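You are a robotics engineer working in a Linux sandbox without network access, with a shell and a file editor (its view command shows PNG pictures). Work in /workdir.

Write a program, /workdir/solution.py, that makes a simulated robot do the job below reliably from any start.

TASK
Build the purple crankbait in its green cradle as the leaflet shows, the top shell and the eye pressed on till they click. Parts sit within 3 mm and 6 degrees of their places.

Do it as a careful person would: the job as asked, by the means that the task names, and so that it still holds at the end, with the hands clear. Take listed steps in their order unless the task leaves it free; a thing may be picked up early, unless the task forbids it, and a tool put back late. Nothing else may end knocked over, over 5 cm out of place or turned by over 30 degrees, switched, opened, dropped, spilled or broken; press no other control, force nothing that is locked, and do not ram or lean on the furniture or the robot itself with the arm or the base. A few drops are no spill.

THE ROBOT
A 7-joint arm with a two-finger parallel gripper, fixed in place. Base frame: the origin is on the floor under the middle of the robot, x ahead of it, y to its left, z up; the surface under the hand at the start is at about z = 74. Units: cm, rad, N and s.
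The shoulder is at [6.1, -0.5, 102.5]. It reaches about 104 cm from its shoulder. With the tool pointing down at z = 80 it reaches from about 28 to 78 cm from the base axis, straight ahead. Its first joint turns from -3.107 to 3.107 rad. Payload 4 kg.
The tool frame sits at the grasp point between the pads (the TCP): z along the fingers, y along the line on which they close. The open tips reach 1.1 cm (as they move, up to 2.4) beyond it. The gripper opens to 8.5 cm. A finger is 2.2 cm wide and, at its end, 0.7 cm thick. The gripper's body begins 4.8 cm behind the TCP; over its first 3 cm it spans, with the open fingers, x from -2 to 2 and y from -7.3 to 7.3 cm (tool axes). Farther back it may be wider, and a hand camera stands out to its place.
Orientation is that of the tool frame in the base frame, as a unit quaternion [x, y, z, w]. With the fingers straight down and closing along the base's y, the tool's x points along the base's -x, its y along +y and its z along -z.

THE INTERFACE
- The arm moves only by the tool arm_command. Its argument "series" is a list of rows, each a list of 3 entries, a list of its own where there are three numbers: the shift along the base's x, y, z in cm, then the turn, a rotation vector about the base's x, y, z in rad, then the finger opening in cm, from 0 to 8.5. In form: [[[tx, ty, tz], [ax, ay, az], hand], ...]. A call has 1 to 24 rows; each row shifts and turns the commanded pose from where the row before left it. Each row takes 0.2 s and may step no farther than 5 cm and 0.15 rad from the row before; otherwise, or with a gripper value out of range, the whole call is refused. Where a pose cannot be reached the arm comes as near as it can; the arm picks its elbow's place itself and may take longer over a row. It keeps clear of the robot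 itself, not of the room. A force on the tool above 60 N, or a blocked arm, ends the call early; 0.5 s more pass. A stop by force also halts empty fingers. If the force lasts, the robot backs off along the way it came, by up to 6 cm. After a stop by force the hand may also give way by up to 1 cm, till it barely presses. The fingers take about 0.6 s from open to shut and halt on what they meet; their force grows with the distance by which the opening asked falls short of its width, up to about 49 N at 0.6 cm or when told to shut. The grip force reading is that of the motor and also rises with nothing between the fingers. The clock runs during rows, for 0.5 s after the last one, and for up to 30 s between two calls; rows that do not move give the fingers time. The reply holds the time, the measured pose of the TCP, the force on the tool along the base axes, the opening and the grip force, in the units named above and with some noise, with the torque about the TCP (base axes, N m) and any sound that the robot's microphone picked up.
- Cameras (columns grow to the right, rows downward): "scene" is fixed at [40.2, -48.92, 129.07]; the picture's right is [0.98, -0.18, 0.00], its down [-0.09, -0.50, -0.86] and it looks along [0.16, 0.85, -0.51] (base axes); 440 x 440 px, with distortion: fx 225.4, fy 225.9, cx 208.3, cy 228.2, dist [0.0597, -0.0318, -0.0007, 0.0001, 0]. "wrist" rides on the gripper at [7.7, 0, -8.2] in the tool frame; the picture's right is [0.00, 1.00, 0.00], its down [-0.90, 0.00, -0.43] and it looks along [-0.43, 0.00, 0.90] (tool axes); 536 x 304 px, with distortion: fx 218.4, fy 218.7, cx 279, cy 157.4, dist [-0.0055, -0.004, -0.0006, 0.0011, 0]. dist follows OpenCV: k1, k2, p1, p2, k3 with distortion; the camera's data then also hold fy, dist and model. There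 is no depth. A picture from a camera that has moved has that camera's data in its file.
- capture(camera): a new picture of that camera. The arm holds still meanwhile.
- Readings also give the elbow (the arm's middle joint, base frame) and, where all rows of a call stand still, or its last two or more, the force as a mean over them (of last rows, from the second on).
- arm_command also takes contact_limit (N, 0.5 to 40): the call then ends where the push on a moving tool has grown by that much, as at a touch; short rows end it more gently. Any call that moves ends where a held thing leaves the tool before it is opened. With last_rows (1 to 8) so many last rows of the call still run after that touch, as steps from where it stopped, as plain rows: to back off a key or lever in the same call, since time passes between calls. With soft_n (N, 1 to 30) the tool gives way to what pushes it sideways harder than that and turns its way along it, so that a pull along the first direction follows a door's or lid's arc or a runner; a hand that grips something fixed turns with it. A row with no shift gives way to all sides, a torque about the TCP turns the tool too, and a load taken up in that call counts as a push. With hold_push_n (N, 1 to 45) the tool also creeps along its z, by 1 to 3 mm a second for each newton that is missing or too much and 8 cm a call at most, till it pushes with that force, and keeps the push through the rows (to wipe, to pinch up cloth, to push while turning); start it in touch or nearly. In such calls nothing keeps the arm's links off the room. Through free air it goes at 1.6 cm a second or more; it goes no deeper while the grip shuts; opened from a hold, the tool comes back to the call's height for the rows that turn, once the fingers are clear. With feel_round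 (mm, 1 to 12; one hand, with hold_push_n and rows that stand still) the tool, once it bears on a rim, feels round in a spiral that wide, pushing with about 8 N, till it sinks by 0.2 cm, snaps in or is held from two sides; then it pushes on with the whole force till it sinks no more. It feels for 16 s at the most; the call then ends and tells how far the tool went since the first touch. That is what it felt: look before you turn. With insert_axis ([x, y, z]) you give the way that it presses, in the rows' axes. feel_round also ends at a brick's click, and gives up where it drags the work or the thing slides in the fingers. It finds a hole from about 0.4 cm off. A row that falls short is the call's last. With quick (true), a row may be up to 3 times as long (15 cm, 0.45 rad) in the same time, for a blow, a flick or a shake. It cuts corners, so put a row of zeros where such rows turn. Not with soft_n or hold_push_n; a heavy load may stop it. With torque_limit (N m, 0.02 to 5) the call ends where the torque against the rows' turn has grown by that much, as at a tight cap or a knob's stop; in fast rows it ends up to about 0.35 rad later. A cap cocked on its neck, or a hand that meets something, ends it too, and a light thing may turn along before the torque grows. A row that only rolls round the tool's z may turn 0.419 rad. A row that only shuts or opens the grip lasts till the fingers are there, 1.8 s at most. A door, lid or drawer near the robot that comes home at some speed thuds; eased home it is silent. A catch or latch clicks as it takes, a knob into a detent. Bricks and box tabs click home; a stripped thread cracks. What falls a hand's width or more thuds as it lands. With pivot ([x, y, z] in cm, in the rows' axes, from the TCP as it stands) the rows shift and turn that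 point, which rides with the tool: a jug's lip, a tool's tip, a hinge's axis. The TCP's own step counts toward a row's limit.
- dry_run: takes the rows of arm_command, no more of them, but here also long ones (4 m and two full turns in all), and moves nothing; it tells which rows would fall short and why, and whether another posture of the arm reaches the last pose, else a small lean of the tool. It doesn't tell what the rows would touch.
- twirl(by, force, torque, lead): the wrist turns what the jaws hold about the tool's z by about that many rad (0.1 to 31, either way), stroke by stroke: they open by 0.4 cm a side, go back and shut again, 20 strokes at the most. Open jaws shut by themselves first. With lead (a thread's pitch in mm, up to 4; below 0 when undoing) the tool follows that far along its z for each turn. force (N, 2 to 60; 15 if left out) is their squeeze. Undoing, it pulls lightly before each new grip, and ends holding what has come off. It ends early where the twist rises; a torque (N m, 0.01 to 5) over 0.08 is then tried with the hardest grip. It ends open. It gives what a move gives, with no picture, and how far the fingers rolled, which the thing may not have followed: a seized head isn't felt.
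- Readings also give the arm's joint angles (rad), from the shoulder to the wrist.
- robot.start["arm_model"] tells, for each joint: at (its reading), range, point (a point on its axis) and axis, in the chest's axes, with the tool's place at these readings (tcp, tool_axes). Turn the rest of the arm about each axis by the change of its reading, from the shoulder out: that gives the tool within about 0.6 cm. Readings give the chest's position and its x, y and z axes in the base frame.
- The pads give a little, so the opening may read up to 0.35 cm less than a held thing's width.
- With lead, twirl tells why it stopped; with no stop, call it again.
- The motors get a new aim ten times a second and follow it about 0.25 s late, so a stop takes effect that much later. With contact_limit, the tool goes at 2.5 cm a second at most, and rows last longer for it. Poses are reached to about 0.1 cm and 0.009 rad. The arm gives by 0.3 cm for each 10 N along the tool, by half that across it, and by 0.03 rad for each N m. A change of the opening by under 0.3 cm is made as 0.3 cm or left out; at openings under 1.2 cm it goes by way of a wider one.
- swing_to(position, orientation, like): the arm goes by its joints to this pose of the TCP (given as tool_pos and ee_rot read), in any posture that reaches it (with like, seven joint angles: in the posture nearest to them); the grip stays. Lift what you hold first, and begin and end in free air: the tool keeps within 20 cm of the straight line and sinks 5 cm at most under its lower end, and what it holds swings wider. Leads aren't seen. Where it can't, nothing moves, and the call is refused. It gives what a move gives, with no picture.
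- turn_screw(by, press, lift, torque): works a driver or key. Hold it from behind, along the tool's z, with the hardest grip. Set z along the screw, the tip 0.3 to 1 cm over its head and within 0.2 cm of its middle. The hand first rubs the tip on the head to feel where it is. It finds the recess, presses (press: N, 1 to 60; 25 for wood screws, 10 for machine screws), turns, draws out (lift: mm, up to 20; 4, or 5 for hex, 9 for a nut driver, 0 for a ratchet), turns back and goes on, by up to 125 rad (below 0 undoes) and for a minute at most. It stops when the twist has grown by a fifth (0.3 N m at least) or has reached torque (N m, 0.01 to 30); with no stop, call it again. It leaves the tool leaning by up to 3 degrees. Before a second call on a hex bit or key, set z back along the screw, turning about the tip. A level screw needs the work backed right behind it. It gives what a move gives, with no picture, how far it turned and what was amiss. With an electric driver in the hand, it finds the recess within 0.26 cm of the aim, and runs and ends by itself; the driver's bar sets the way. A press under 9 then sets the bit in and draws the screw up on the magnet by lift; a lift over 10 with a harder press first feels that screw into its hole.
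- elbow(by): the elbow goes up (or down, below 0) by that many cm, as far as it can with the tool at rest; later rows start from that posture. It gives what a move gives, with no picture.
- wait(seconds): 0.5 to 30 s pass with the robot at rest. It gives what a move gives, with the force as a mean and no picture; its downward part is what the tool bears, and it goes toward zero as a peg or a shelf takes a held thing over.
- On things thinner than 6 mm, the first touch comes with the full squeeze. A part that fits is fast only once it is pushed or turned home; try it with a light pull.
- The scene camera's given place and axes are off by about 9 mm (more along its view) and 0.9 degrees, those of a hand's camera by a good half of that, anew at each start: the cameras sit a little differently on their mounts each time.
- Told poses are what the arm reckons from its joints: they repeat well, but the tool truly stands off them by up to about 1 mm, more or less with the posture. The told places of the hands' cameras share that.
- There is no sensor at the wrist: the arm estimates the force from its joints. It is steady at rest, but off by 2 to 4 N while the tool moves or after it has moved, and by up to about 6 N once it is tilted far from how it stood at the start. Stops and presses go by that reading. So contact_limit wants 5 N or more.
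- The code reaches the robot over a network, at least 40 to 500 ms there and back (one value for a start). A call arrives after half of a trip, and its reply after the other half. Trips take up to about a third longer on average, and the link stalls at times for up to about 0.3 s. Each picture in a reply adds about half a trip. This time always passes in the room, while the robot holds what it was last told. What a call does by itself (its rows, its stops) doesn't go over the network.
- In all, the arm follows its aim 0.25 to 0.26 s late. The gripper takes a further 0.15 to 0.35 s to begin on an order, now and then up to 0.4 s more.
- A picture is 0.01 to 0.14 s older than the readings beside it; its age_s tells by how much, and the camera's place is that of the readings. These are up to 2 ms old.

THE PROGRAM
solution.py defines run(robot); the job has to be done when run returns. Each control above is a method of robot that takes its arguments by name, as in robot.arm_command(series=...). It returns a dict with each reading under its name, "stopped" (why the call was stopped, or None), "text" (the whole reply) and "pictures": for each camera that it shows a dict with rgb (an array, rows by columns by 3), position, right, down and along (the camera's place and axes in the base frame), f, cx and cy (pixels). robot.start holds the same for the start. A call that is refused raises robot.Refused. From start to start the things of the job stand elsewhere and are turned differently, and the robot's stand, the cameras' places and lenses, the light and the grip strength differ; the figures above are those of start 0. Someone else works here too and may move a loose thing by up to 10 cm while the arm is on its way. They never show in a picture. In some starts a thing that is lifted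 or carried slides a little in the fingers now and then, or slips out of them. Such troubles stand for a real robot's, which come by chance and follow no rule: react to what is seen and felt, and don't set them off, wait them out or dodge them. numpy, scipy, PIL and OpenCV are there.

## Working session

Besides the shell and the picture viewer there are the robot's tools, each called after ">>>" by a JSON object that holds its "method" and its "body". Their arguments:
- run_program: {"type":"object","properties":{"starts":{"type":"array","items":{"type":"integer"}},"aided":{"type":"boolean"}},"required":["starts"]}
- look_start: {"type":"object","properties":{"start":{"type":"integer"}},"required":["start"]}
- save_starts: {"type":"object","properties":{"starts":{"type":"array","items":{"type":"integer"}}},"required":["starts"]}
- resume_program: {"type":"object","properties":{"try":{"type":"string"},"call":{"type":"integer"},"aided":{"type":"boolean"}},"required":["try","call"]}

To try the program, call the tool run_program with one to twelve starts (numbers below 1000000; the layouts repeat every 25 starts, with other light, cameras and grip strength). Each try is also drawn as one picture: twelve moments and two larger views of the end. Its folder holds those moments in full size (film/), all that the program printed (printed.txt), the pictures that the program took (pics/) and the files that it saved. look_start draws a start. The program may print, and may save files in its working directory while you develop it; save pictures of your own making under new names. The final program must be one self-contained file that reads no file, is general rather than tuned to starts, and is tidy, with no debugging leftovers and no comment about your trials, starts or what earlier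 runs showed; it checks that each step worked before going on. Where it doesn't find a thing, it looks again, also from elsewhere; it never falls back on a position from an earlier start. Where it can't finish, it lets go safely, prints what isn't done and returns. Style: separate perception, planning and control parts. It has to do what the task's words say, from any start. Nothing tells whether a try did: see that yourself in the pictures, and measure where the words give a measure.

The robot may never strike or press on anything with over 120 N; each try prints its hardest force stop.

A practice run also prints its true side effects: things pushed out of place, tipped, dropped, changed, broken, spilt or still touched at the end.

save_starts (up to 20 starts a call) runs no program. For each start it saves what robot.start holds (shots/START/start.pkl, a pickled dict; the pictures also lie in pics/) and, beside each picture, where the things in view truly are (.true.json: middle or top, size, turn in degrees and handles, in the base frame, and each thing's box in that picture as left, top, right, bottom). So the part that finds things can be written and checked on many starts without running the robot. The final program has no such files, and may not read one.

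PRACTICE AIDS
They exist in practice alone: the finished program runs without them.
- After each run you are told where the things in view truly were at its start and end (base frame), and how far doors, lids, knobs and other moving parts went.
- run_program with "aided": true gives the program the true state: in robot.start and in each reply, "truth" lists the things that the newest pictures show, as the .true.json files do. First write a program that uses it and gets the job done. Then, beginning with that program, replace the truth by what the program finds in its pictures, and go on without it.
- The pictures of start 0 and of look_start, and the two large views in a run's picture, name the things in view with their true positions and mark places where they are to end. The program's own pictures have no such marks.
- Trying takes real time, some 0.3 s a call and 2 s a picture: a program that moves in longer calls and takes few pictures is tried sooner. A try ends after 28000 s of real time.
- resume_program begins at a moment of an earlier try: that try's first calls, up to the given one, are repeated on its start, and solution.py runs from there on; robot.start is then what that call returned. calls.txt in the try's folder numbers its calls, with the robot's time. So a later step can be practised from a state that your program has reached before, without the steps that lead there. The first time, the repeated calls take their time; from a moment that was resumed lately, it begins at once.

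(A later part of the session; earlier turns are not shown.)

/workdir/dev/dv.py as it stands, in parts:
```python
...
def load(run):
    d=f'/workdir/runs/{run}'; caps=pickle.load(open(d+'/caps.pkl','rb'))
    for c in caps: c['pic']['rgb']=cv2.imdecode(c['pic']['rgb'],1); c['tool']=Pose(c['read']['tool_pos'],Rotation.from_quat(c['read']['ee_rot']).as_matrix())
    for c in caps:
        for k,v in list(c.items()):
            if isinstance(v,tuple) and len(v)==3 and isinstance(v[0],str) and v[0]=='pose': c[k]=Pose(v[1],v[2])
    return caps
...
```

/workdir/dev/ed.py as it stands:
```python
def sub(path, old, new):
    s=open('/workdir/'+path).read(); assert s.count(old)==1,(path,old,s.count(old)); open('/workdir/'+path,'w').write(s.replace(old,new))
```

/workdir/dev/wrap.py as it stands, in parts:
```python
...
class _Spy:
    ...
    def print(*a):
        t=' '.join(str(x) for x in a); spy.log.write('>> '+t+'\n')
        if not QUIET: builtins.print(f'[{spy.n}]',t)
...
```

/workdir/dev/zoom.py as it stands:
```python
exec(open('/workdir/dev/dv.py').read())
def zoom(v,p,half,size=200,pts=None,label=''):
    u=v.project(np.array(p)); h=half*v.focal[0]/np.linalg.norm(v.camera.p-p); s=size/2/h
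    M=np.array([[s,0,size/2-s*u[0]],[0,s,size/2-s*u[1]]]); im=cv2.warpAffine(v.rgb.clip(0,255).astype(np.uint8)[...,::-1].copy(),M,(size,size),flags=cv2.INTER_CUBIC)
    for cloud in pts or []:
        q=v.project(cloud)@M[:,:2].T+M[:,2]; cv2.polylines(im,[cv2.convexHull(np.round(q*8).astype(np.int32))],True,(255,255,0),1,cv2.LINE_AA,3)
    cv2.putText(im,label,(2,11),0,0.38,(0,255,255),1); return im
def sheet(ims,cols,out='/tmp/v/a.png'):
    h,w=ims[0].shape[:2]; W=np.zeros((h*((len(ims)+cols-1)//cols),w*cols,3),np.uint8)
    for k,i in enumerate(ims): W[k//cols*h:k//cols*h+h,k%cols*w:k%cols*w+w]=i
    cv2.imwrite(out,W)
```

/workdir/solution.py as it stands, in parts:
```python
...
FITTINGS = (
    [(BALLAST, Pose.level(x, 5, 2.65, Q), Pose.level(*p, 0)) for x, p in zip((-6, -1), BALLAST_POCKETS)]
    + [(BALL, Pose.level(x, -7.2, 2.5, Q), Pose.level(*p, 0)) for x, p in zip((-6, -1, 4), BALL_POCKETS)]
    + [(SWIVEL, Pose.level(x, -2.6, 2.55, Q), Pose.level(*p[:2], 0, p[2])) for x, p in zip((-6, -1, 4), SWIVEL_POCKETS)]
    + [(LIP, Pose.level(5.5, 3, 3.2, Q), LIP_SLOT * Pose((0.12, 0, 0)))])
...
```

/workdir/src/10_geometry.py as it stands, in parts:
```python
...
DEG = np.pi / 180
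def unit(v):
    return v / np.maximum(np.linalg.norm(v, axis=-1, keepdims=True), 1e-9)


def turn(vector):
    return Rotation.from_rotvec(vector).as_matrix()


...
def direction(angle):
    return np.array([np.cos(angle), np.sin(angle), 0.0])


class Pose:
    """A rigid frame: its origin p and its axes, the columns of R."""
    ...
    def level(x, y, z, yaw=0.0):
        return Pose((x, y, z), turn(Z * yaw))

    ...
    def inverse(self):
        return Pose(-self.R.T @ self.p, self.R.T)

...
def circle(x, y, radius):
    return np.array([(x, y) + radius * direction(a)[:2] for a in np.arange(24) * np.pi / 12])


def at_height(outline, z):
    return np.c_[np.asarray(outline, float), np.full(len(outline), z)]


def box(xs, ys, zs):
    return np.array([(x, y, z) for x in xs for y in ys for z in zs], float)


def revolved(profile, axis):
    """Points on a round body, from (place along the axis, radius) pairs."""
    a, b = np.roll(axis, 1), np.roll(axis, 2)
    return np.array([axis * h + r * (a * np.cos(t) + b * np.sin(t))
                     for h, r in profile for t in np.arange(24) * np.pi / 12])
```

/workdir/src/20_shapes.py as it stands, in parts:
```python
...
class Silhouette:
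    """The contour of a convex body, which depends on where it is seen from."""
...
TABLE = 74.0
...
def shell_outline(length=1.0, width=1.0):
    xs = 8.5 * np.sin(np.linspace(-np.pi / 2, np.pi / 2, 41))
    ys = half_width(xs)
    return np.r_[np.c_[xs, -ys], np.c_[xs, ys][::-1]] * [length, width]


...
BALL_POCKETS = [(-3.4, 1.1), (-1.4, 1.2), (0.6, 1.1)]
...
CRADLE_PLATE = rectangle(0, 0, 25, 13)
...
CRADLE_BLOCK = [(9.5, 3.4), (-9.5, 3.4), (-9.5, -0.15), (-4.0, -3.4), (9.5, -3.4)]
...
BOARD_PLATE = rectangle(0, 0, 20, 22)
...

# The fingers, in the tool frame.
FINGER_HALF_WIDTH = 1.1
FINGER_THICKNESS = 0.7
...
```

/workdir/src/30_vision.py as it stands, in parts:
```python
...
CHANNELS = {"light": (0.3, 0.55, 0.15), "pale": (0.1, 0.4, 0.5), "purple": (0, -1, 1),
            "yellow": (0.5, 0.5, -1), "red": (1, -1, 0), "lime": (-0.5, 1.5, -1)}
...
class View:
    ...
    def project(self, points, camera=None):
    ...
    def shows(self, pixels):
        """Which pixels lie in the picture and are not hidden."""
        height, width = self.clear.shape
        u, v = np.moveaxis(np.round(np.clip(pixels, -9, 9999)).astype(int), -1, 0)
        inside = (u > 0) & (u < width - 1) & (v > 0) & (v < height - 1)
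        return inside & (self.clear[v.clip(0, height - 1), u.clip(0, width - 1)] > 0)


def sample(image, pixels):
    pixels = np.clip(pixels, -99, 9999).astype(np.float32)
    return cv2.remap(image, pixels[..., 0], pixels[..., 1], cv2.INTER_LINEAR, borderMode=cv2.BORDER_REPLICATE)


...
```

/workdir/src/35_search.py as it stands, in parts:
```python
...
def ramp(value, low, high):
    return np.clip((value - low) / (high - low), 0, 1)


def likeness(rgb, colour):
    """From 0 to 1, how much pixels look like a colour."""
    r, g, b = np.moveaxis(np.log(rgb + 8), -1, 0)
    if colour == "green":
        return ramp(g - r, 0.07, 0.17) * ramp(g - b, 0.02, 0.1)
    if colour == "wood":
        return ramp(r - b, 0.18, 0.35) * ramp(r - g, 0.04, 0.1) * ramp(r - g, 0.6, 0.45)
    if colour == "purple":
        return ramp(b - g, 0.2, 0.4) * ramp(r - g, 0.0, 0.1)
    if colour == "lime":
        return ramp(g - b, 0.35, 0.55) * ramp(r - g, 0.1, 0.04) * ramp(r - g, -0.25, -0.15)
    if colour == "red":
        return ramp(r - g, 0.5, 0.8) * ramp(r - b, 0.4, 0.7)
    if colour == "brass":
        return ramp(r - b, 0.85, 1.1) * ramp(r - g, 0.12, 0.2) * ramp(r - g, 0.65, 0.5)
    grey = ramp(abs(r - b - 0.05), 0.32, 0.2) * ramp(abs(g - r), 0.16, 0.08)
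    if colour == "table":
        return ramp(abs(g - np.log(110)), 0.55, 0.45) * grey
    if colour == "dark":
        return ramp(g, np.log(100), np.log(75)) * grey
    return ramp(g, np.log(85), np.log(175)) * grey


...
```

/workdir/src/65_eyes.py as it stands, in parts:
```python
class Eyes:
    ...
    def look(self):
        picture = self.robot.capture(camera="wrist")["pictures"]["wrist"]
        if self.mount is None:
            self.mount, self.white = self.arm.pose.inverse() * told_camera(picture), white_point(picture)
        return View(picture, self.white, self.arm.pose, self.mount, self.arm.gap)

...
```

View /tmp/v/a.png

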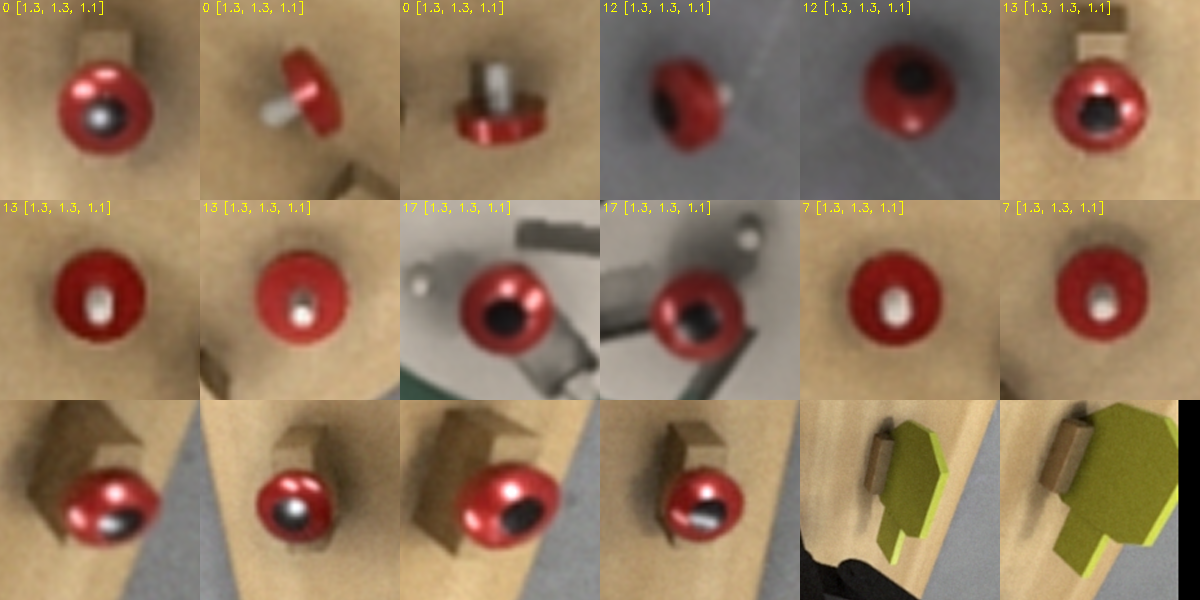

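View /tmp/v/b.png

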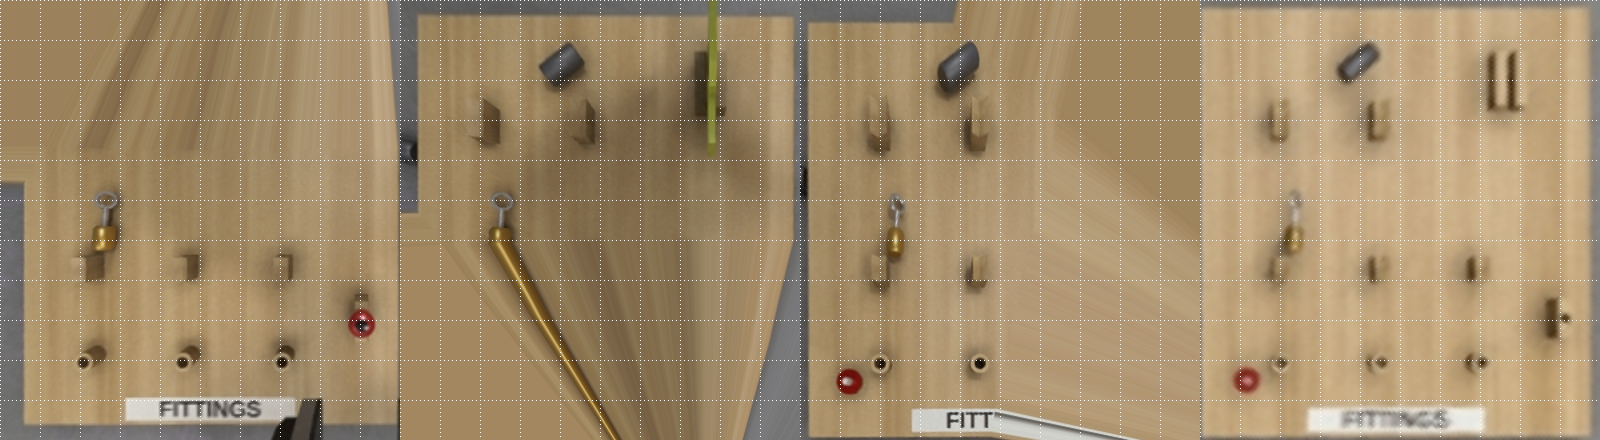

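```bash
cd /workdir && cp src/37_parts.py dev/old_parts.py && python - <<'E'
exec(open('dev/ed.py').read())
sub('src/20_shapes.py','''# The fingers, in the tool frame.
''','''# The fittings, upright as they sit in the lure; the origin is where they are gripped.
BALLAST_BODY = revolved([(-1, 0.55), (1, 0.55)], X)
BALL_BODY = revolved([0.6 * direction(a)[:2] for a in np.linspace(0.1, np.pi - 0.1, 10)], Z)
SWIVEL_BARREL = revolved([(-0.62, 0.45), (0.45, 0.45), (0.62, 0.35)], X)
SWIVEL_SHANK = revolved([(0.7, 0.12), (1.5, 0.12)], X)
SWIVEL_RING = at_height(circle(2.0, 0, 0.48), 0)
LIP_TAB = box((-3.9, -1.8), (-0.15, 0.15), (-0.6, 0.9))
LIP_BLADE = np.vstack([box((x,), (-0.15, 0.15), (-z, z)) for x, z in [(-1.8, 1.2), (-1.25, 2), (1.5, 2), (2.5, 0.8)]])
EYE_HEAD = revolved([(0, 0.65), (0.25, 0.65), (0.5, 0.35)], Z)
EYE_PEG = revolved([(-0.6, 0.2), (0, 0.2)], Z)

# The fingers, in the tool frame.
''')
sub('src/35_search.py','''    if colour == "dark":
        return ramp(g, np.log(100), np.log(75)) * grey
''','''    if colour == "lead":
        return ramp(g, np.log(150), np.log(110)) * grey
    if colour == "steel":
        return ramp(g, np.log(60), np.log(100)) * grey
''')
E
cat > src/37_parts.py <<'E'
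def placed(points, origins, axes):
    """Points of a shape at many poses at once."""
    return origins[:, None] + points @ np.swapaxes(axes, -1, -2)


def slopes(view):
    """How the logarithm of the colour changes along the columns and the rows of a view."""
    if not hasattr(view, "_slopes"):
        logs = np.log(cv2.GaussianBlur(view.rgb, (0, 0), 0.8) + 15)
        view._slopes = np.gradient(logs, axis=(1, 0))
    return view._slopes


class Look:
    """How a fitting looks: a colour at points inside it, and contours that stand out from any ground."""

    def __init__(self, colour, bodies, contours, rests):
        self.colour, self.contours = colour, contours
        self.cloud = np.vstack(bodies)
        body = bodies[0][np.linspace(0, len(bodies[0]) - 1, 16).astype(int)]
        self.core = body.mean(0) + 0.65 * (body - body.mean(0))
        self.rests = [np.array([turn(Z * yaw * DEG) @ turn(lean * DEG) for yaw in yaws]) for lean, yaws in rests]

    def scores(self, views, origins, axes, typical):
        """From 0 to 1, how well views show the part at each of many poses, all turned much like a typical one."""
        total, seen = 0, 0
        for view in views:
            pixels = view.project(placed(self.core, origins, axes))
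            shown = view.shows(pixels).all(1)
            colour = likeness(sample(view.rgb, pixels), self.colour).mean(1)
            shape = sum(weight * self._contour(view, edge, origins, axes, typical) for edge, weight in self.contours)
            total, seen = total + shown * np.minimum(1.5 * colour, 0.7 + 0.3 * colour) * (0.15 + shape), seen + shown
        return total / np.maximum(seen, 0.6 * len(views))

    @staticmethod
    def _contour(view, edge, origins, axes, typical):
        points, tangents, to_dark = edge.seen_from(typical.inverse()(view.camera.p))
        if not len(points):
            return 0
        here = view.project(typical(points))
        along = unit(view.project(typical(points + 0.02 * tangents)) - here)
        normals = np.c_[-along[:, 1], along[:, 0]]
        normals *= np.sign(np.sum(normals * (view.project(typical(points + 0.02 * to_dark)) - here), 1))[:, None]
        pixels = view.project(placed(points, origins, axes))
        du, dv = (sample(image, pixels) for image in slopes(view))
        across, lengthwise = (du * d[:, :1] + dv * d[:, 1:] for d in (normals, along))
        if edge.channel == "any":
            across, lengthwise = (np.sqrt(np.mean(d ** 2, -1) + 4 * np.var(d, -1)) for d in (across, lengthwise))
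        else:
            across, lengthwise = -across @ CHANNELS[edge.channel], abs(lengthwise @ CHANNELS[edge.channel])
        return np.mean((across - lengthwise) / (np.hypot(across, lengthwise) + 0.05), 1)


class Sided(Silhouette):
    def __init__(self, cloud, channel, bright, spacing, shown):
        super().__init__(cloud, channel, bright, spacing)
        self.shown = shown

    def seen_from(self, eye):
        count = None if self.shown[0] <= unit(eye)[2] <= self.shown[1] else 0
        return tuple(values[:count] for values in super().seen_from(eye))


ROUND = range(0, 360, 15)
LOOKS = dict(
    ballast=Look("lead", [BALLAST_BODY], [(Silhouette(BALLAST_BODY, "any", spacing=0.15), 0.6),
                                          (Silhouette(BALLAST_BODY, "light", False, 0.15), 0.0)], [(0 * Y, ROUND[:12]), (90 * Y, [0])]),
    ball=Look("steel", [BALL_BODY], [(Silhouette(BALL_BODY, "any", spacing=0.15), 0.6),
                                     (Silhouette(0.6 * BALL_BODY, "light", spacing=0.12), 0.4)], [(0 * Y, [0])]),
    swivel=Look("brass", [SWIVEL_BARREL, SWIVEL_SHANK, SWIVEL_RING],
                [(Silhouette(SWIVEL_BARREL, "yellow", spacing=0.15), 0.55), (Silhouette(SWIVEL_SHANK, "any", spacing=0.15), 0.2),
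                 (Silhouette(SWIVEL_RING, "any", spacing=0.15), 0.25)], [(0 * Y, ROUND)]),
    lip=Look("lime", [LIP_BLADE, LIP_TAB], [(Silhouette(LIP_BLADE, "lime"), 0.7), (Silhouette(LIP_TAB, "lime"), 0.3)],
             [(roll * X, ROUND) for roll in (0, 90, -90, 180, 45, -45, 135, -135)]),
    eye=Look("red", [EYE_HEAD, EYE_PEG], [(Silhouette(EYE_HEAD, "red", spacing=0.12), 0.7),
                                          (Sided(EYE_PEG, "any", True, 0.1, (-1, 0.5)), 0.3),
                                          (Sided(at_height(circle(0, 0, 0.32), 0.5), "red", False, 0.1, (0.3, 1)), 0.3)],
             [(0 * Y, [0]), (49 * Y, ROUND), (90 * Y, ROUND), (180 * Y, [0])]))
LOOKS["ballast"].contours = [(Silhouette(BALLAST_BODY, "any", spacing=0.15), 1.0)]


def refine(look, views, guess, spread, rounds=9):
    """The best (score, pose) near a guess; spread: shifts along and turns about the base's axes."""
    rng, spread = np.random.default_rng(0), np.array(spread, float)
    mean, scatter = np.zeros(6), np.eye(6)
    for _ in range(rounds):
        steps = np.vstack([mean, rng.multivariate_normal(mean, scatter, 150)])
        origins, axes = guess.p + (steps * spread)[:, :3], turn((steps * spread)[:, 3:]) @ guess.R
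        scores = look.scores(views, origins, axes, Pose(origins[0], axes[0]))
        best = np.argsort(0.004 * np.sum(steps ** 2, axis=1) - scores)[:15]
        mean, scatter = steps[best].mean(0), 0.3 * scatter + 0.7 * np.cov(steps[best].T)
    return scores[0], Pose(origins[0], axes[0])


def search(look, views, ground, count=4):
    """The best separate (score, pose) pairs of a part resting on any of many points."""
    rough = []
    for rest in look.rests:
        origins = ground - Z * (look.cloud @ rest[0].T)[:, 2].min()
        pixels = [view.project(origins)[:, None] for view in views]
        origins = origins[np.any([likeness(sample(view.rgb, p), look.colour)[:, 0] > 0.2 for view, p in zip(views, pixels)], 0)] if look.colour != "red" else origins
        if not len(origins):
            continue
        middle = origins.mean(0)
        scores = np.array([look.scores(views, origins, axes, Pose(middle, axes)) for axes in rest])
        for _ in range(count):
            r, k = np.unravel_index(scores.argmax(), scores.shape)
            rough.append((scores[r, k], Pose(origins[k], rest[r])))
            scores[:, np.linalg.norm(origins - origins[k], axis=1) < 1.5] = -1
    rough = sorted(rough, key=lambda found: -found[0])[:count + len(look.rests)]
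    return sorted((refine(look, views, pose, [0.2, 0.2, 0.15, 0.15, 0.15, 0.2]) for score, pose in rough if score > 0.1),
                  key=lambda found: -found[0])


E
cat > dev/t6.py <<'E'
exec(open('/workdir/dev/zoom.py').read())
import time
from multiprocessing import Pool
NAMES=dict(ballast='lead ballast',ball='rattle ball',swivel='brass swivel',lip='diving lip',eye='crankbait eye')
MID=dict(ballast=(0,0,0),ball=(0,0,0),swivel=(0.93,0,0),lip=(-0.7,0,0),eye=(0,0,-.05))
def height(c,P):
    z=np.full(len(P),TABLE)
    for k,o,h in (('fittings board',BOARD_PLATE,1.2),('cradle',CRADLE_PLATE,1.2),('cradle',np.array(CRADLE_BLOCK),2.4),('open shell',shell_outline(),0)):
        L=c[k].inverse()(P)[:,:2]; s=np.roll(o,-1,0)-o; d=L[:,None]-o
        z=np.where(((s[:,0]*d[...,1]-s[:,1]*d[...,0])>=0).all(1),np.maximum(z,c[k].p[2]+h),z)
    return z
def job(s):
    caps=load(f'014_start{s}'); out=[]
    for i,c in enumerate(caps):
        if c.get('tag','').startswith('near') and not caps[i-1].get('tag','').startswith('near'):
            kind=c['tag'].split()[-1]
            if kind not in sys.argv[2].split(','): continue
            aim=c['tool'].p+3*direction(c['tool'].yaw); T=[t for t in c['truth'] if t['name']==NAMES[kind]]
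            t=min(T,key=lambda t:np.linalg.norm((t['centre']-aim)[:2])); tc=np.array(t['centre']); L=LOOKS[kind]
            near=sys.argv[1]=='near'
            vs=[view(c),view(caps[i+1])] if near else [view(caps[i-1])]
            r,st=(2.5,.2) if near else (16,.3)
            P=box(np.arange(-r,r,st)+tc[0]+.13,np.arange(-r,r,st)+tc[1]-.07,(0,)); P[:,2]=height(c,P)
            for o in (T if near else [x for x in caps[i-1]['truth'] if x['name']==NAMES[kind]]):
                if np.linalg.norm(o['centre']-tc)>.8: P=P[np.linalg.norm((P-o['centre'])[:,:2],axis=1)>(1.2 if kind!='swivel' else 1.9)]
            t0=time.time(); F=search(L,vs,P); dt=time.time()-t0
            if not F: out.append((f'{s} {kind} NONE',[zoom(v,tc,2) for v in vs])); continue
            rank=next((k for k,f in enumerate(F) if np.linalg.norm(f[1](MID[kind])-tc)<1),-1); sc,p=F[0]
            other=next((f[0] for f in F if np.linalg.norm(f[1](MID[kind])-tc)>1.2),0)
            out.append((f"{s:2d} {kind} rank {rank} sc {sc:.2f} true {F[rank][0]:.2f} other {other:.2f} err {np.round(p(MID[kind])-tc,2)} yaw {p.yaw/DEG:.0f}/{t['yaw']:.0f} tilt {p.tilt/DEG:.0f}/{t['tilt']} {dt:.1f}s",
                [zoom(v,tc if rank==0 or near else p.p,4.5 if kind=='lip' else 2.2,130,[p(e.cloud) for e,_ in L.contours],f'{s} {sc:.2f}') for v in vs]))
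    return out
if __name__=='__main__':
    R=sum(Pool(4).map(job,(0,5,6,7,9,12,13,17)),[]); R.sort(key=lambda r:r[0].split()[1])
    for r in R: print(r[0])
    sheet(sum((r[1] for r in R),[]),12)
E
nproc; OMP_NUM_THREADS=1 python dev/t6.py near ballast,ball,swivel,lip,eye
```

```text
2
 0 ball rank 0 sc 0.55 true 0.55 other 0.20 err [-0.12 -0.04  0.02] yaw -4/-5 tilt 4/143 0.4s
 0 ball rank 0 sc 0.62 true 0.62 other 0.25 err [-0.05  0.    0.13] yaw -2/-28 tilt 1/99 0.4s
 0 ball rank 0 sc 0.55 true 0.55 other 0.39 err [-0.02  0.02  0.04] yaw -8/-4 tilt 6/8 0.4s
 5 ball rank 0 sc 0.53 true 0.53 other 0.22 err [-0.05 -0.02  0.12] yaw -0/-23 tilt 5/72 0.4s
 5 ball rank 0 sc 0.61 true 0.61 other 0.24 err [-0.05 -0.04  0.14] yaw -0/-29 tilt 1/2 0.3s
 6 ball rank 0 sc 0.54 true 0.54 other 0.21 err [-0.02 -0.17  0.01] yaw -9/148 tilt 3/135 0.4s
 6 ball rank 0 sc 0.56 true 0.56 other 0.20 err [ 0.03 -0.12  0.11] yaw -9/32 tilt 3/8 0.4s
 6 ball rank 0 sc 0.57 true 0.57 other 0.33 err [-0.09 -0.1   0.15] yaw -6/33 tilt 3/19 0.2s
 7 ball rank 0 sc 0.61 true 0.61 other 0.00 err [-0.05 -0.04  0.05] yaw -3/-5 tilt 2/18 0.1s
 9 ball rank 0 sc 0.56 true 0.56 other 0.00 err [-0.02  0.02  0.14] yaw -2/54 tilt 2/95 0.1s
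 9 ball rank 0 sc 0.55 true 0.55 other 0.16 err [0.03 0.02 0.25] yaw -5/-112 tilt 4/91 0.2s
 9 ball rank 0 sc 0.60 true 0.60 other 0.23 err [-0.05 -0.04  0.11] yaw 1/16 tilt 4/111 0.3s
12 ball rank 0 sc 0.56 true 0.56 other 0.38 err [-0.07  0.09  0.12] yaw -3/-164 tilt 2/157 0.3s
12 ball rank 0 sc 0.58 true 0.58 other 0.36 err [-0.04 -0.01  0.17] yaw -5/-99 tilt 3/59 0.3s
12 ball rank 0 sc 0.59 true 0.59 other 0.40 err [0.07 0.07 0.43] yaw -15/-93 tilt 1/38 0.4s
13 ball rank 0 sc 0.64 true 0.64 other 0.34 err [ 0.   -0.01  0.21] yaw 2/36 tilt 5/5 0.4s
13 ball rank 0 sc 0.55 true 0.55 other 0.37 err [-0.1   0.04  0.39] yaw -18/36 tilt 3/6 0.4s
13 ball rank 0 sc 0.58 true 0.58 other 0.26 err [-0.05 -0.07  0.15] yaw 1/49 tilt 1/72 0.2s
17 ball rank 0 sc 0.57 true 0.57 other 0.28 err [-0.06  0.15  0.38] yaw -6/-92 tilt 5/4 0.3s
17 ball rank 0 sc 0.52 true 0.52 other 0.00 err [-0.14  0.14  0.13] yaw -11/-92 tilt 1/24 0.1s
17 ball rank 0 sc 0.40 true 0.40 other 0.24 err [-0.13  0.21  0.33] yaw -17/170 tilt 4/14 0.3s
 0 ballast rank 0 sc 0.66 true 0.66 other 0.27 err [0.06 0.08 0.  ] yaw 159/-118 tilt 90/90 1.0s
 5 ballast rank 0 sc 0.56 true 0.56 other 0.32 err [-0.04  0.01 -0.08] yaw 46/46 tilt 2/167 0.8s
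 5 ballast rank 0 sc 0.51 true 0.51 other 0.15 err [-0.21  0.58 -0.19] yaw 101/-80 tilt 3/127 0.4s
 6 ballast rank 0 sc 0.55 true 0.55 other 0.24 err [ 0.01 -0.03 -0.01] yaw 37/36 tilt 6/108 0.8s
 6 ballast rank 0 sc 0.56 true 0.56 other 0.25 err [-0.   -0.01  0.  ] yaw 39/-141 tilt 7/168 1.0s
 7 ballast rank 0 sc 0.59 true 0.59 other 0.35 err [-0.   -0.   -0.13] yaw -5/-4 tilt 4/2 0.8s
 7 ballast rank 0 sc 0.78 true 0.78 other 0.53 err [0.1  0.08 0.33] yaw 5/3 tilt 4/15 0.6s
 9 ballast rank 0 sc 0.51 true 0.51 other 0.23 err [ 0.03  0.03 -0.06] yaw 167/-14 tilt 6/4 0.6s
 9 ballast rank 0 sc 0.63 true 0.63 other 0.45 err [ 0.06 -0.03 -0.  ] yaw 128/-158 tilt 90/90 0.7s
12 ballast rank 0 sc 0.54 true 0.54 other 0.29 err [-0.01 -0.05 -0.02] yaw 93/-87 tilt 6/39 0.8s
12 ballast rank 0 sc 0.68 true 0.68 other 0.00 err [-0.04  0.03 -0.03] yaw 91/-90 tilt 3/92 0.2s
13 ballast rank 0 sc 0.54 true 0.54 other 0.00 err [0.06 0.03 0.16] yaw 40/44 tilt 3/46 0.3s
17 ballast rank 0 sc 0.48 true 0.48 other 0.35 err [ 0.59 -0.11  0.11] yaw 84/-91 tilt 4/33 0.8s
17 ballast rank 0 sc 0.65 true 0.65 other 0.21 err [-0.1   0.04 -0.07] yaw 4/3 tilt 2/177 0.8s
 0 eye rank 0 sc 0.57 true 0.57 other 0.00 err [0.03 0.02 0.25] yaw 144/-32 tilt 91/90 1.8s
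 5 eye rank 0 sc 0.87 true 0.87 other 0.00 err [ 0.01 -0.01  0.09] yaw 178/-171 tilt 175/180 1.9s
 7 eye rank 0 sc 0.88 true 0.88 other 0.00 err [0.05 0.03 0.11] yaw 177/102 tilt 177/180 1.5s
 9 eye rank 0 sc 0.90 true 0.90 other 0.00 err [-0.05 -0.02  0.06] yaw 177/81 tilt 177/180 1.5s
12 eye rank 0 sc 0.55 true 0.55 other 0.00 err [ 0.24 -0.22  0.24] yaw 178/-136 tilt 157/49 1.2s
13 eye rank 0 sc 0.88 true 0.88 other 0.00 err [ 0.02 -0.01  0.09] yaw 180/-6 tilt 179/180 0.8s
17 eye rank 0 sc 0.69 true 0.69 other 0.00 err [-0.05  0.06  0.4 ] yaw -180/177 tilt 171/0 0.7s
 0 lip rank 0 sc 0.65 true 0.65 other 0.43 err [-0.04 -0.02  0.04] yaw 3/1 tilt 90/90 5.6s
 5 lip rank 0 sc 0.57 true 0.57 other 0.32 err [-0.02  0.06 -0.48] yaw -80/-78 tilt 96/78 5.6s
 7 lip rank 0 sc 0.56 true 0.56 other 0.36 err [ 0.   -0.04  0.13] yaw -6/-5 tilt 3/0 3.0s
 9 lip rank 0 sc 0.65 true 0.65 other 0.31 err [-0.03  0.02  0.02] yaw -12/-15 tilt 95/90 4.8s
12 lip rank 0 sc 0.59 true 0.59 other 0.35 err [-0.08 -0.02 -0.19] yaw -61/-63 tilt 81/104 4.2s
13 lip rank 0 sc 0.60 true 0.60 other 0.25 err [ 0.01 -0.04  0.02] yaw 36/36 tilt 3/0 2.9s
17 lip rank 0 sc 0.64 true 0.64 other 0.33 err [0.01 0.1  0.05] yaw -93/-93 tilt 2/0 2.5s
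 0 swivel rank 0 sc 0.37 true 0.37 other 0.00 err [-0.01  0.02  0.05] yaw -10/-10 tilt 1/15 0.1s
 0 swivel rank 0 sc 0.23 true 0.23 other 0.00 err [-0.03  0.04  0.3 ] yaw -1/-3 tilt 9/45 0.3s
 0 swivel rank 0 sc 0.19 true 0.19 other 0.00 err [-0.02  0.02  0.17] yaw -7/-9 tilt 10/75 0.3s
 5 swivel rank 0 sc 0.34 true 0.34 other 0.00 err [-0.05 -0.05  0.24] yaw -34/-33 tilt 9/45 0.2s
5 swivel NONE
 5 swivel rank 0 sc 0.22 true 0.22 other 0.00 err [-0.04  0.06  0.18] yaw -28/-32 tilt 7/165 0.3s
 6 swivel rank 0 sc 0.30 true 0.30 other 0.00 err [ 0.01 -0.03  0.05] yaw -85/-84 tilt 15/15 0.2s
6 swivel NONE
6 swivel NONE
7 swivel NONE
7 swivel NONE
 7 swivel rank 0 sc 0.26 true 0.26 other 0.00 err [-0.03 -0.    0.05] yaw 7/7 tilt 8/165 0.2s
 9 swivel rank 0 sc 0.27 true 0.27 other 0.00 err [ 0.03 -0.04  0.21] yaw -24/-24 tilt 7/15 0.3s
9 swivel NONE
12 swivel rank 0 sc 0.28 true 0.28 other 0.00 err [0.05 0.06 0.15] yaw -87/-88 tilt 6/15 0.2s
12 swivel NONE
12 swivel NONE
13 swivel rank 0 sc 0.33 true 0.33 other 0.00 err [-0.02  0.02 -0.03] yaw 34/33 tilt 2/165 0.3s
13 swivel rank 0 sc 0.31 true 0.31 other 0.00 err [ 0.02 -0.03 -0.  ] yaw 35/36 tilt 4/15 0.3s
13 swivel rank 0 sc 0.23 true 0.23 other 0.00 err [-0.01 -0.08  0.07] yaw 37/36 tilt 10/15 0.3s
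17 swivel NONE
17 swivel rank 0 sc 0.27 true 0.27 other 0.00 err [-0.04  0.13  0.08] yaw -97/-97 tilt 6/45 0.2sTraceback (most recent call last):
  File "/workdir/dev/t6.py", line 36, in <module>
    sheet(sum((r[1] for r in R),[]),12)
    ~~~~~^^^^^^^^^^^^^^^^^^^^^^^^^^^^^^
  File "<string>", line 10, in sheet
ValueError: could not broadcast input array from shape (200,200,3) into shape (130,130,3)
```

View /tmp/v/a.png

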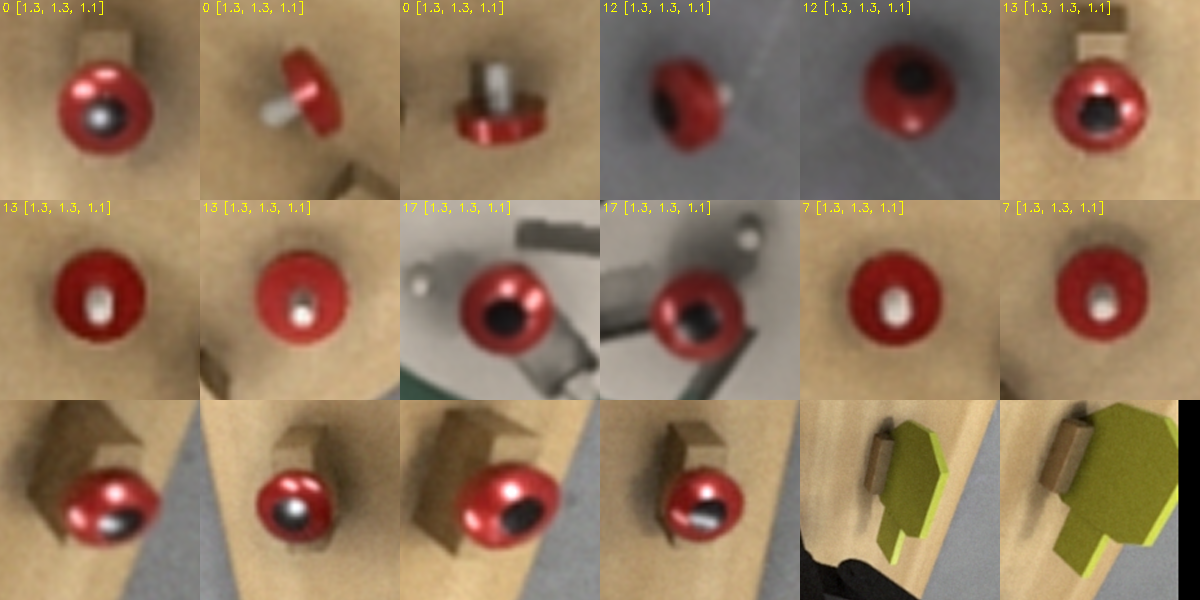

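```bash
cd /workdir && cat > /tmp/q.py <<'E'
exec(open('/workdir/dev/zoom.py').read()); exec(open('/workdir/dev/old_parts.py').read())
import collections
D=collections.defaultdict(list)
K={'ballast':'ballast','ball':'ball','swivel':'swivel','lip':'lip','eye':'eye'}
for run in [f'011_start{s}' for s in range(12)]+[f'014_start{s}' for s in (12,13,17)]:
    for c in load(run):
        t=c.get('tag','').split()
        if t and t[0] in('pick','seated') and t[-1] in K and 'fit' in c:
            P=c['fit']*(c['home'] if t[0]=='pick' else c['seat']); v=view(c)
            if t[-1]=='lip': continue
            D[t[-1]+' '+t[0]].append(sample(v.rgb,v.project(P(LOOKS[t[-1]].core))[None])[0])
            if t[0]=='pick' and t[-1]=='ballast':
                D['lip'].append(sample(v.rgb,v.project((c['fit']*FITTINGS[-1][1]*Pose((3.9,0,0)))(LOOKS['lip'].core))[None])[0])
                D['wood'].append(sample(v.rgb,v.project(c['fit'](box((-8,-3.5,2),(2,8,10),(1.2,))))[None])[0])
            if t[0]=='pick' and t[-1]=='eye':
                D['stand'].append(sample(v.rgb,v.project(c['fit'](box((-.8,4.2),(-2.8,-2.4,-7.2),(1.4,1.7))))[None])[0])
            if t[0]=='seated' and t[-1]=='ballast':
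                D['pocket'].append(sample(v.rgb,v.project(c['fit'](at_height(BALL_POCKETS,-.2)))[None])[0])
                D['face'].append(sample(v.rgb,v.project(c['fit'](at_height([(-2,0),(0,0),(2,.3)],0)))[None])[0])
for k in sorted(D):
    r,g,b=np.log(np.vstack(D[k])+8).T; q=lambda x:np.percentile(x,[3,20,50,80,97]).round(2)
    print(f'{k:15s} r-g',q(r-g),'g-b',q(g-b),'g',q(np.exp(g)).round())
E
python /tmp/q.py
```

```text
ball pick       r-g [-0.01  0.01  0.03  0.05  0.1 ] g-b [-0.01  0.01  0.03  0.06  0.15] g [109. 125. 155. 208. 255.]
ball seated     r-g [-0.    0.01  0.02  0.04  0.05] g-b [-0.01  0.02  0.03  0.05  0.09] g [ 97. 114. 141. 196. 248.]
ballast pick    r-g [-0.02 -0.    0.01  0.03  0.05] g-b [-0.05 -0.03 -0.01  0.02  0.05] g [ 57.  67.  83. 100. 121.]
ballast seated  r-g [-0.02 -0.01 -0.    0.01  0.04] g-b [-0.05 -0.03 -0.02 -0.01  0.02] g [ 51.  65.  82. 101. 120.]
eye pick        r-g [0.27 0.49 0.69 0.89 1.1 ] g-b [-0.02  0.01  0.03  0.06  0.1 ] g [ 25.  42.  58.  80. 142.]
eye seated      r-g [0.14 0.47 0.7  0.99 1.08] g-b [-0.09 -0.03  0.    0.02  0.06] g [ 28.  39.  49.  68. 135.]
face            r-g [-0.02  0.02  0.03  0.04  0.05] g-b [0.04 0.06 0.06 0.07 0.1 ] g [ 34.  87. 180. 198. 217.]
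lip             r-g [0.03 0.05 0.06 0.08 0.14] g-b [0.32 0.89 0.98 1.05 1.13] g [ 59.  79.  92. 104. 118.]
pocket          r-g [0.01 0.04 0.04 0.05 0.06] g-b [0.02 0.06 0.08 0.08 0.09] g [ 42.  92. 120. 133. 150.]
stand           r-g [0.15 0.17 0.22 0.25 0.26] g-b [0.24 0.31 0.39 0.45 0.49] g [ 60.  74.  88. 122. 154.]
swivel pick     r-g [0.16 0.21 0.24 0.27 0.29] g-b [0.41 0.6  0.68 0.72 0.78] g [ 76.  90. 111. 138. 180.]
swivel seated   r-g [0.15 0.19 0.22 0.24 0.26] g-b [0.39 0.52 0.6  0.67 0.74] g [ 68.  83. 104. 145. 200.]
wood            r-g [0.13 0.14 0.15 0.16 0.18] g-b [0.24 0.26 0.28 0.3  0.33] g [127. 139. 156. 173. 194.]
```

```bash
cd /workdir && cat > /tmp/q.py <<'E'
exec(open('/workdir/dev/zoom.py').read())
out=[]
for s in (0,9):
    for c in load(f'014_start{s}'):
        if c.get('tag')=='near diving lip':
            t=[t for t in c['truth'] if 'lip' in t['name']][0]; v=view(c); B=Pose.level(*t['centre'][:2],t['foot_top_z'][1],t['yaw']*DEG); print(t)
            xs,ys=np.meshgrid(np.arange(-4,4,.0125),np.arange(3,-3,-.0125)); im=cv2.remap(v.rgb,*np.moveaxis(v.project(B(np.dstack([xs,ys,xs*0]))).astype(np.float32),-1,0),cv2.INTER_CUBIC).clip(0,255).astype(np.uint8)[...,::-1].copy(); im[::40,::8]=255; im[::8,::40]=255; im[240]=0; im[:,320]=0; out.append(im)
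sheet(out,2)
E
python /tmp/q.py
```

```text
{'name': 'diving lip', 'centre': [74.6, -6.8, 75.3], 'size': [6.4, 0.3, 4.0], 'yaw': 1.0, 'tilt': 90, 'foot_top_z': [75.2, 75.5]}
{'name': 'diving lip', 'centre': [74.6, -6.8, 75.3], 'size': [6.4, 0.3, 4.0], 'yaw': 1.0, 'tilt': 90, 'foot_top_z': [75.2, 75.5]}
{'name': 'diving lip', 'centre': [65.4, -6.3, 77.4], 'size': [6.4, 0.3, 4.0], 'yaw': -15.0, 'tilt': 90, 'foot_top_z': [77.2, 77.5]}
{'name': 'diving lip', 'centre': [65.4, -6.3, 77.4], 'size': [6.4, 0.3, 4.0], 'yaw': -15.0, 'tilt': 90, 'foot_top_z': [77.2, 77.5]}
```

View /tmp/v/a.png

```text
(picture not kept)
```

```bash
cd /workdir && python - <<'E'
exec(open('dev/ed.py').read())
sub('src/20_shapes.py','(-0.15, 0.15), (-0.6, 0.9))','(-0.15, 0.15), (-0.8, 0.8))')
sub('src/20_shapes.py','[(-1.8, 1.2), (-1.25, 2),','[(-1.8, 1.3), (-1.35, 2),')
sub('src/20_shapes.py','''EYE_PEG = ''','''EYE_PUPIL = at_height(circle(0, 0, 0.32), 0.5)
EYE_PEG = ''')
sub('src/35_search.py','ramp(g - b, 0.35, 0.55) * ramp(r - g, 0.1, 0.04) *','ramp(g - b, 0.4, 0.65) * ramp(r - g, 0.18, 0.11) *')
sub('src/35_search.py','ramp(r - g, 0.5, 0.8) * ramp(r - b, 0.4, 0.7)','ramp(r - g, 0.35, 0.6) * ramp(abs(g - b), 0.3, 0.2)')
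sub('src/35_search.py','ramp(r - b, 0.85, 1.1) * ramp(r - g, 0.12, 0.2) * ramp(r - g, 0.65, 0.5)','ramp(g - b, 0.38, 0.56) * ramp(r - g, 0.08, 0.15) * ramp(r - g, 0.45, 0.35)')
s=open('src/37_parts.py').read()
a=s.index('class Look'); b=s.index('def refine')
s=s[:a]+'''class Feature(Silhouette):
    """A convex piece of a fitting: it has a colour inside and a contour that stands out from any ground.

    It counts where the way to the camera has an upward part within a range.
    """

    def __init__(self, cloud, colour, channel, weight, bright=True, seen=(-1, 1)):
        super().__init__(cloud, channel, bright, np.clip(0.09 * np.ptp(cloud, axis=0).max(), 0.1, 0.25))
        self.colour, self.weight, self.seen = colour, weight, seen
        some = cloud[np.linspace(0, len(cloud) - 1, 16).astype(int)]
        self.core = cloud.mean(0) + 0.7 * (some - cloud.mean(0))

    def coloured(self, view, origins, axes):
        pixels = view.project(placed(self.core, origins, axes))
        share = likeness(sample(view.rgb, pixels), self.colour).mean(1)
        return np.minimum(1.5 * share, 0.7 + 0.3 * share), view.shows(pixels).all(1)

    def outlined(self, view, origins, axes, typical):
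        eye = typical.inverse()(view.camera.p)
        if not self.seen[0] <= unit(eye)[2] <= self.seen[1]:
            return 0
        points, tangents, to_dark = self.seen_from(eye)
        here = view.project(typical(points))
        along = unit(view.project(typical(points + 0.02 * tangents)) - here)
        normals = np.c_[-along[:, 1], along[:, 0]]
        normals *= np.sign(np.sum(normals * (view.project(typical(points + 0.02 * to_dark)) - here), 1))[:, None]
        pixels = view.project(placed(points, origins, axes))
        du, dv = (sample(image, pixels) for image in slopes(view))
        across, lengthwise = (du * d[:, :1] + dv * d[:, 1:] for d in (normals, along))
        if self.channel == "any":
            across, lengthwise = (np.sqrt(np.mean(d ** 2, -1) + 4 * np.var(d, -1)) for d in (across, lengthwise))
        else:
            across, lengthwise = -across @ CHANNELS[self.channel], abs(lengthwise @ CHANNELS[self.channel])
        return np.mean((across - lengthwise) / (np.hypot(across, lengthwise) + 0.05), 1)


class Look:
    def __init__(self, features, rests):
        self.features, self.colour = features, features[0].colour
        self.cloud = np.vstack([feature.cloud for feature in features])
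        self.rests = [np.array([turn(Z * yaw * DEG) @ turn(lean * DEG) for yaw in yaws]) for lean, yaws in rests]

    def scores(self, views, origins, axes, typical):
        """From 0 to 1, how well views show the part at each of many poses, all turned much like a typical one."""
        total, seen = 0, 0
        for view in views:
            main, *others = self.features
            colour, shown = main.coloured(view, origins, axes)
            shape = main.weight * main.outlined(view, origins, axes, typical)
            shape += sum(f.weight * f.outlined(view, origins, axes, typical) * (0.3 + 0.7 * f.coloured(view, origins, axes)[0]) for f in others)
            total, seen = total + shown * colour * (0.15 + shape), seen + shown
        return total / np.maximum(seen, 0.6 * len(views))


ROUND = range(0, 360, 15)
LOOKS = dict(
    ballast=Look([Feature(BALLAST_BODY, "lead", "any", 1.0)], [(0 * Y, ROUND[:12]), (90 * Y, [0])]),
    ball=Look([Feature(BALL_BODY, "steel", "any", 0.6), Feature(0.6 * BALL_BODY, "steel", "light", 0.5)], [(0 * Y, [0])]),
    swivel=Look([Feature(SWIVEL_BARREL, "brass", "yellow", 0.55), Feature(SWIVEL_SHANK, "steel", "any", 0.2),
                 Feature(SWIVEL_RING, "steel", "any", 0.25)], [(0 * Y, ROUND)]),
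    lip=Look([Feature(LIP_BLADE, "lime", "lime", 0.7), Feature(LIP_TAB, "lime", "lime", 0.3)],
             [(roll * X, ROUND) for roll in (0, 90, 45, -45)]),
    eye=Look([Feature(EYE_HEAD, "red", "red", 0.6), Feature(EYE_PEG, "steel", "any", 0.3, seen=(-1, 0.5)),
              Feature(EYE_PUPIL, "black", "red", 0.3, False, (0.3, 1))],
             [(0 * Y, [0]), (49 * Y, ROUND), (90 * Y, ROUND), (180 * Y, [0])]))


'''+s[b:]
open('src/37_parts.py','w').write(s)
sub('src/35_search.py','''    grey = ramp(''','''    if colour == "black":
        return ramp(r, np.log(110), np.log(75))
    grey = ramp(''')
sub('dev/t6.py',"[p(e.cloud) for e,_ in L.contours]","[p(e.cloud) for e in L.features]")
sub('dev/t6.py',"zoom(v,tc,2)","zoom(v,tc,2,130)")
sub('dev/t6.py',"Pool(4)","Pool(2)")
E
OMP_NUM_THREADS=1 python dev/t6.py near swivel,lip,eye
```

```text
 0 eye rank 0 sc 0.38 true 0.38 other 0.00 err [-0.03 -0.02  0.01] yaw -115/-32 tilt 84/90 0.9s
 5 eye rank 0 sc 0.67 true 0.67 other 0.00 err [ 0.06 -0.    0.11] yaw 177/-171 tilt 177/180 0.9s
 7 eye rank 0 sc 0.71 true 0.71 other 0.00 err [0.05 0.02 0.07] yaw 177/102 tilt 175/180 1.0s
 9 eye rank 0 sc 0.70 true 0.70 other 0.00 err [-0.03 -0.03  0.07] yaw -176/81 tilt 174/180 0.9s
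12 eye rank 0 sc 0.51 true 0.51 other 0.00 err [ 0.   -0.06  0.11] yaw -28/-136 tilt 51/49 0.9s
13 eye rank 0 sc 0.62 true 0.62 other 0.00 err [ 0.03 -0.01 -0.22] yaw -1/-6 tilt 4/180 0.9s
17 eye rank 0 sc 0.65 true 0.65 other 0.00 err [-0.08  0.08  0.12] yaw -5/177 tilt 4/0 0.9s
 0 lip rank 0 sc 0.65 true 0.65 other 0.41 err [-0.06  0.03  0.02] yaw 1/1 tilt 91/90 1.5s
 5 lip rank 0 sc 0.57 true 0.57 other 0.21 err [-0.07  0.04 -0.5 ] yaw -77/-78 tilt 98/78 1.5s
 7 lip rank 2 sc 0.43 true 0.28 other 0.43 err [ 2.05 -0.22  0.19] yaw 174/-5 tilt 1/0 1.1s
 9 lip rank 0 sc 0.65 true 0.65 other 0.34 err [-0.02  0.08 -0.03] yaw -15/-15 tilt 91/90 1.6s
12 lip rank 0 sc 0.60 true 0.60 other 0.35 err [-0.03 -0.02 -0.22] yaw -63/-63 tilt 100/104 1.5s
13 lip rank 0 sc 0.58 true 0.58 other 0.21 err [ 0.   -0.03  0.06] yaw 36/36 tilt 3/0 1.2s
17 lip rank 0 sc 0.65 true 0.65 other 0.33 err [0.01 0.1  0.09] yaw -93/-93 tilt 1/0 1.2s
 0 swivel rank 0 sc 0.63 true 0.63 other 0.00 err [0.01 0.   0.11] yaw -11/-10 tilt 3/15 0.2s
 0 swivel rank 0 sc 0.60 true 0.60 other 0.00 err [-0.01  0.03  0.14] yaw -3/-3 tilt 1/45 0.2s
 0 swivel rank 0 sc 0.56 true 0.56 other 0.00 err [-0.02  0.    0.13] yaw -8/-9 tilt 2/75 0.2s
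 5 swivel rank 0 sc 0.56 true 0.56 other 0.00 err [-0.06 -0.02  0.05] yaw -32/-33 tilt 3/45 0.2s
 5 swivel rank 0 sc 0.56 true 0.56 other 0.00 err [ 0.03 -0.05  0.22] yaw -104/-105 tilt 8/135 0.2s
 5 swivel rank 0 sc 0.61 true 0.61 other 0.00 err [-0.02 -0.02  0.17] yaw -32/-32 tilt 1/165 0.2s
 6 swivel rank 0 sc 0.62 true 0.62 other 0.00 err [-0.01 -0.01  0.12] yaw -83/-84 tilt 5/15 0.2s
 6 swivel rank 0 sc 0.63 true 0.63 other 0.00 err [-0.02  0.01  0.14] yaw 31/31 tilt 3/15 0.2s
 6 swivel rank 0 sc 0.58 true 0.58 other 0.00 err [ 0.02 -0.03  0.17] yaw -121/-121 tilt 8/135 0.2s
 7 swivel rank 0 sc 0.58 true 0.58 other 0.00 err [ 0.04 -0.03  0.09] yaw -9/-7 tilt 3/45 0.2s
 7 swivel rank 0 sc 0.49 true 0.49 other 0.00 err [-0.04 -0.02 -0.05] yaw -173/-172 tilt 5/105 0.2s
 7 swivel rank 0 sc 0.58 true 0.58 other 0.00 err [-0.01  0.01  0.03] yaw 6/7 tilt 2/165 0.2s
 9 swivel rank 0 sc 0.59 true 0.59 other 0.00 err [-0.01 -0.04  0.15] yaw -25/-24 tilt 4/15 0.2s
 9 swivel rank 0 sc 0.68 true 0.68 other 0.00 err [0.01 0.01 0.23] yaw -11/-10 tilt 4/165 0.2s
12 swivel rank 0 sc 0.57 true 0.57 other 0.00 err [0.04 0.02 0.11] yaw -87/-88 tilt 1/15 0.2s
12 swivel rank 0 sc 0.62 true 0.62 other 0.00 err [ 0.02 -0.01  0.08] yaw 136/136 tilt 1/15 0.2s
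12 swivel rank 0 sc 0.47 true 0.47 other 0.00 err [-0.03  0.01 -0.08] yaw -86/-83 tilt 7/92 0.2s
13 swivel rank 0 sc 0.52 true 0.52 other 0.00 err [ 0.01  0.03 -0.01] yaw 33/33 tilt 4/165 0.2s
13 swivel rank 0 sc 0.62 true 0.62 other 0.00 err [ 0.06 -0.03 -0.02] yaw 35/36 tilt 5/15 0.2s
13 swivel rank 0 sc 0.68 true 0.68 other 0.00 err [ 0.01 -0.06  0.04] yaw 35/36 tilt 1/15 0.2s
17 swivel rank 0 sc 0.58 true 0.58 other 0.00 err [-0.16  0.08  0.09] yaw -79/-75 tilt 11/115 0.2s
17 swivel rank 0 sc 0.53 true 0.53 other 0.00 err [-0.08  0.12  0.12] yaw -97/-97 tilt 9/45 0.2s
```

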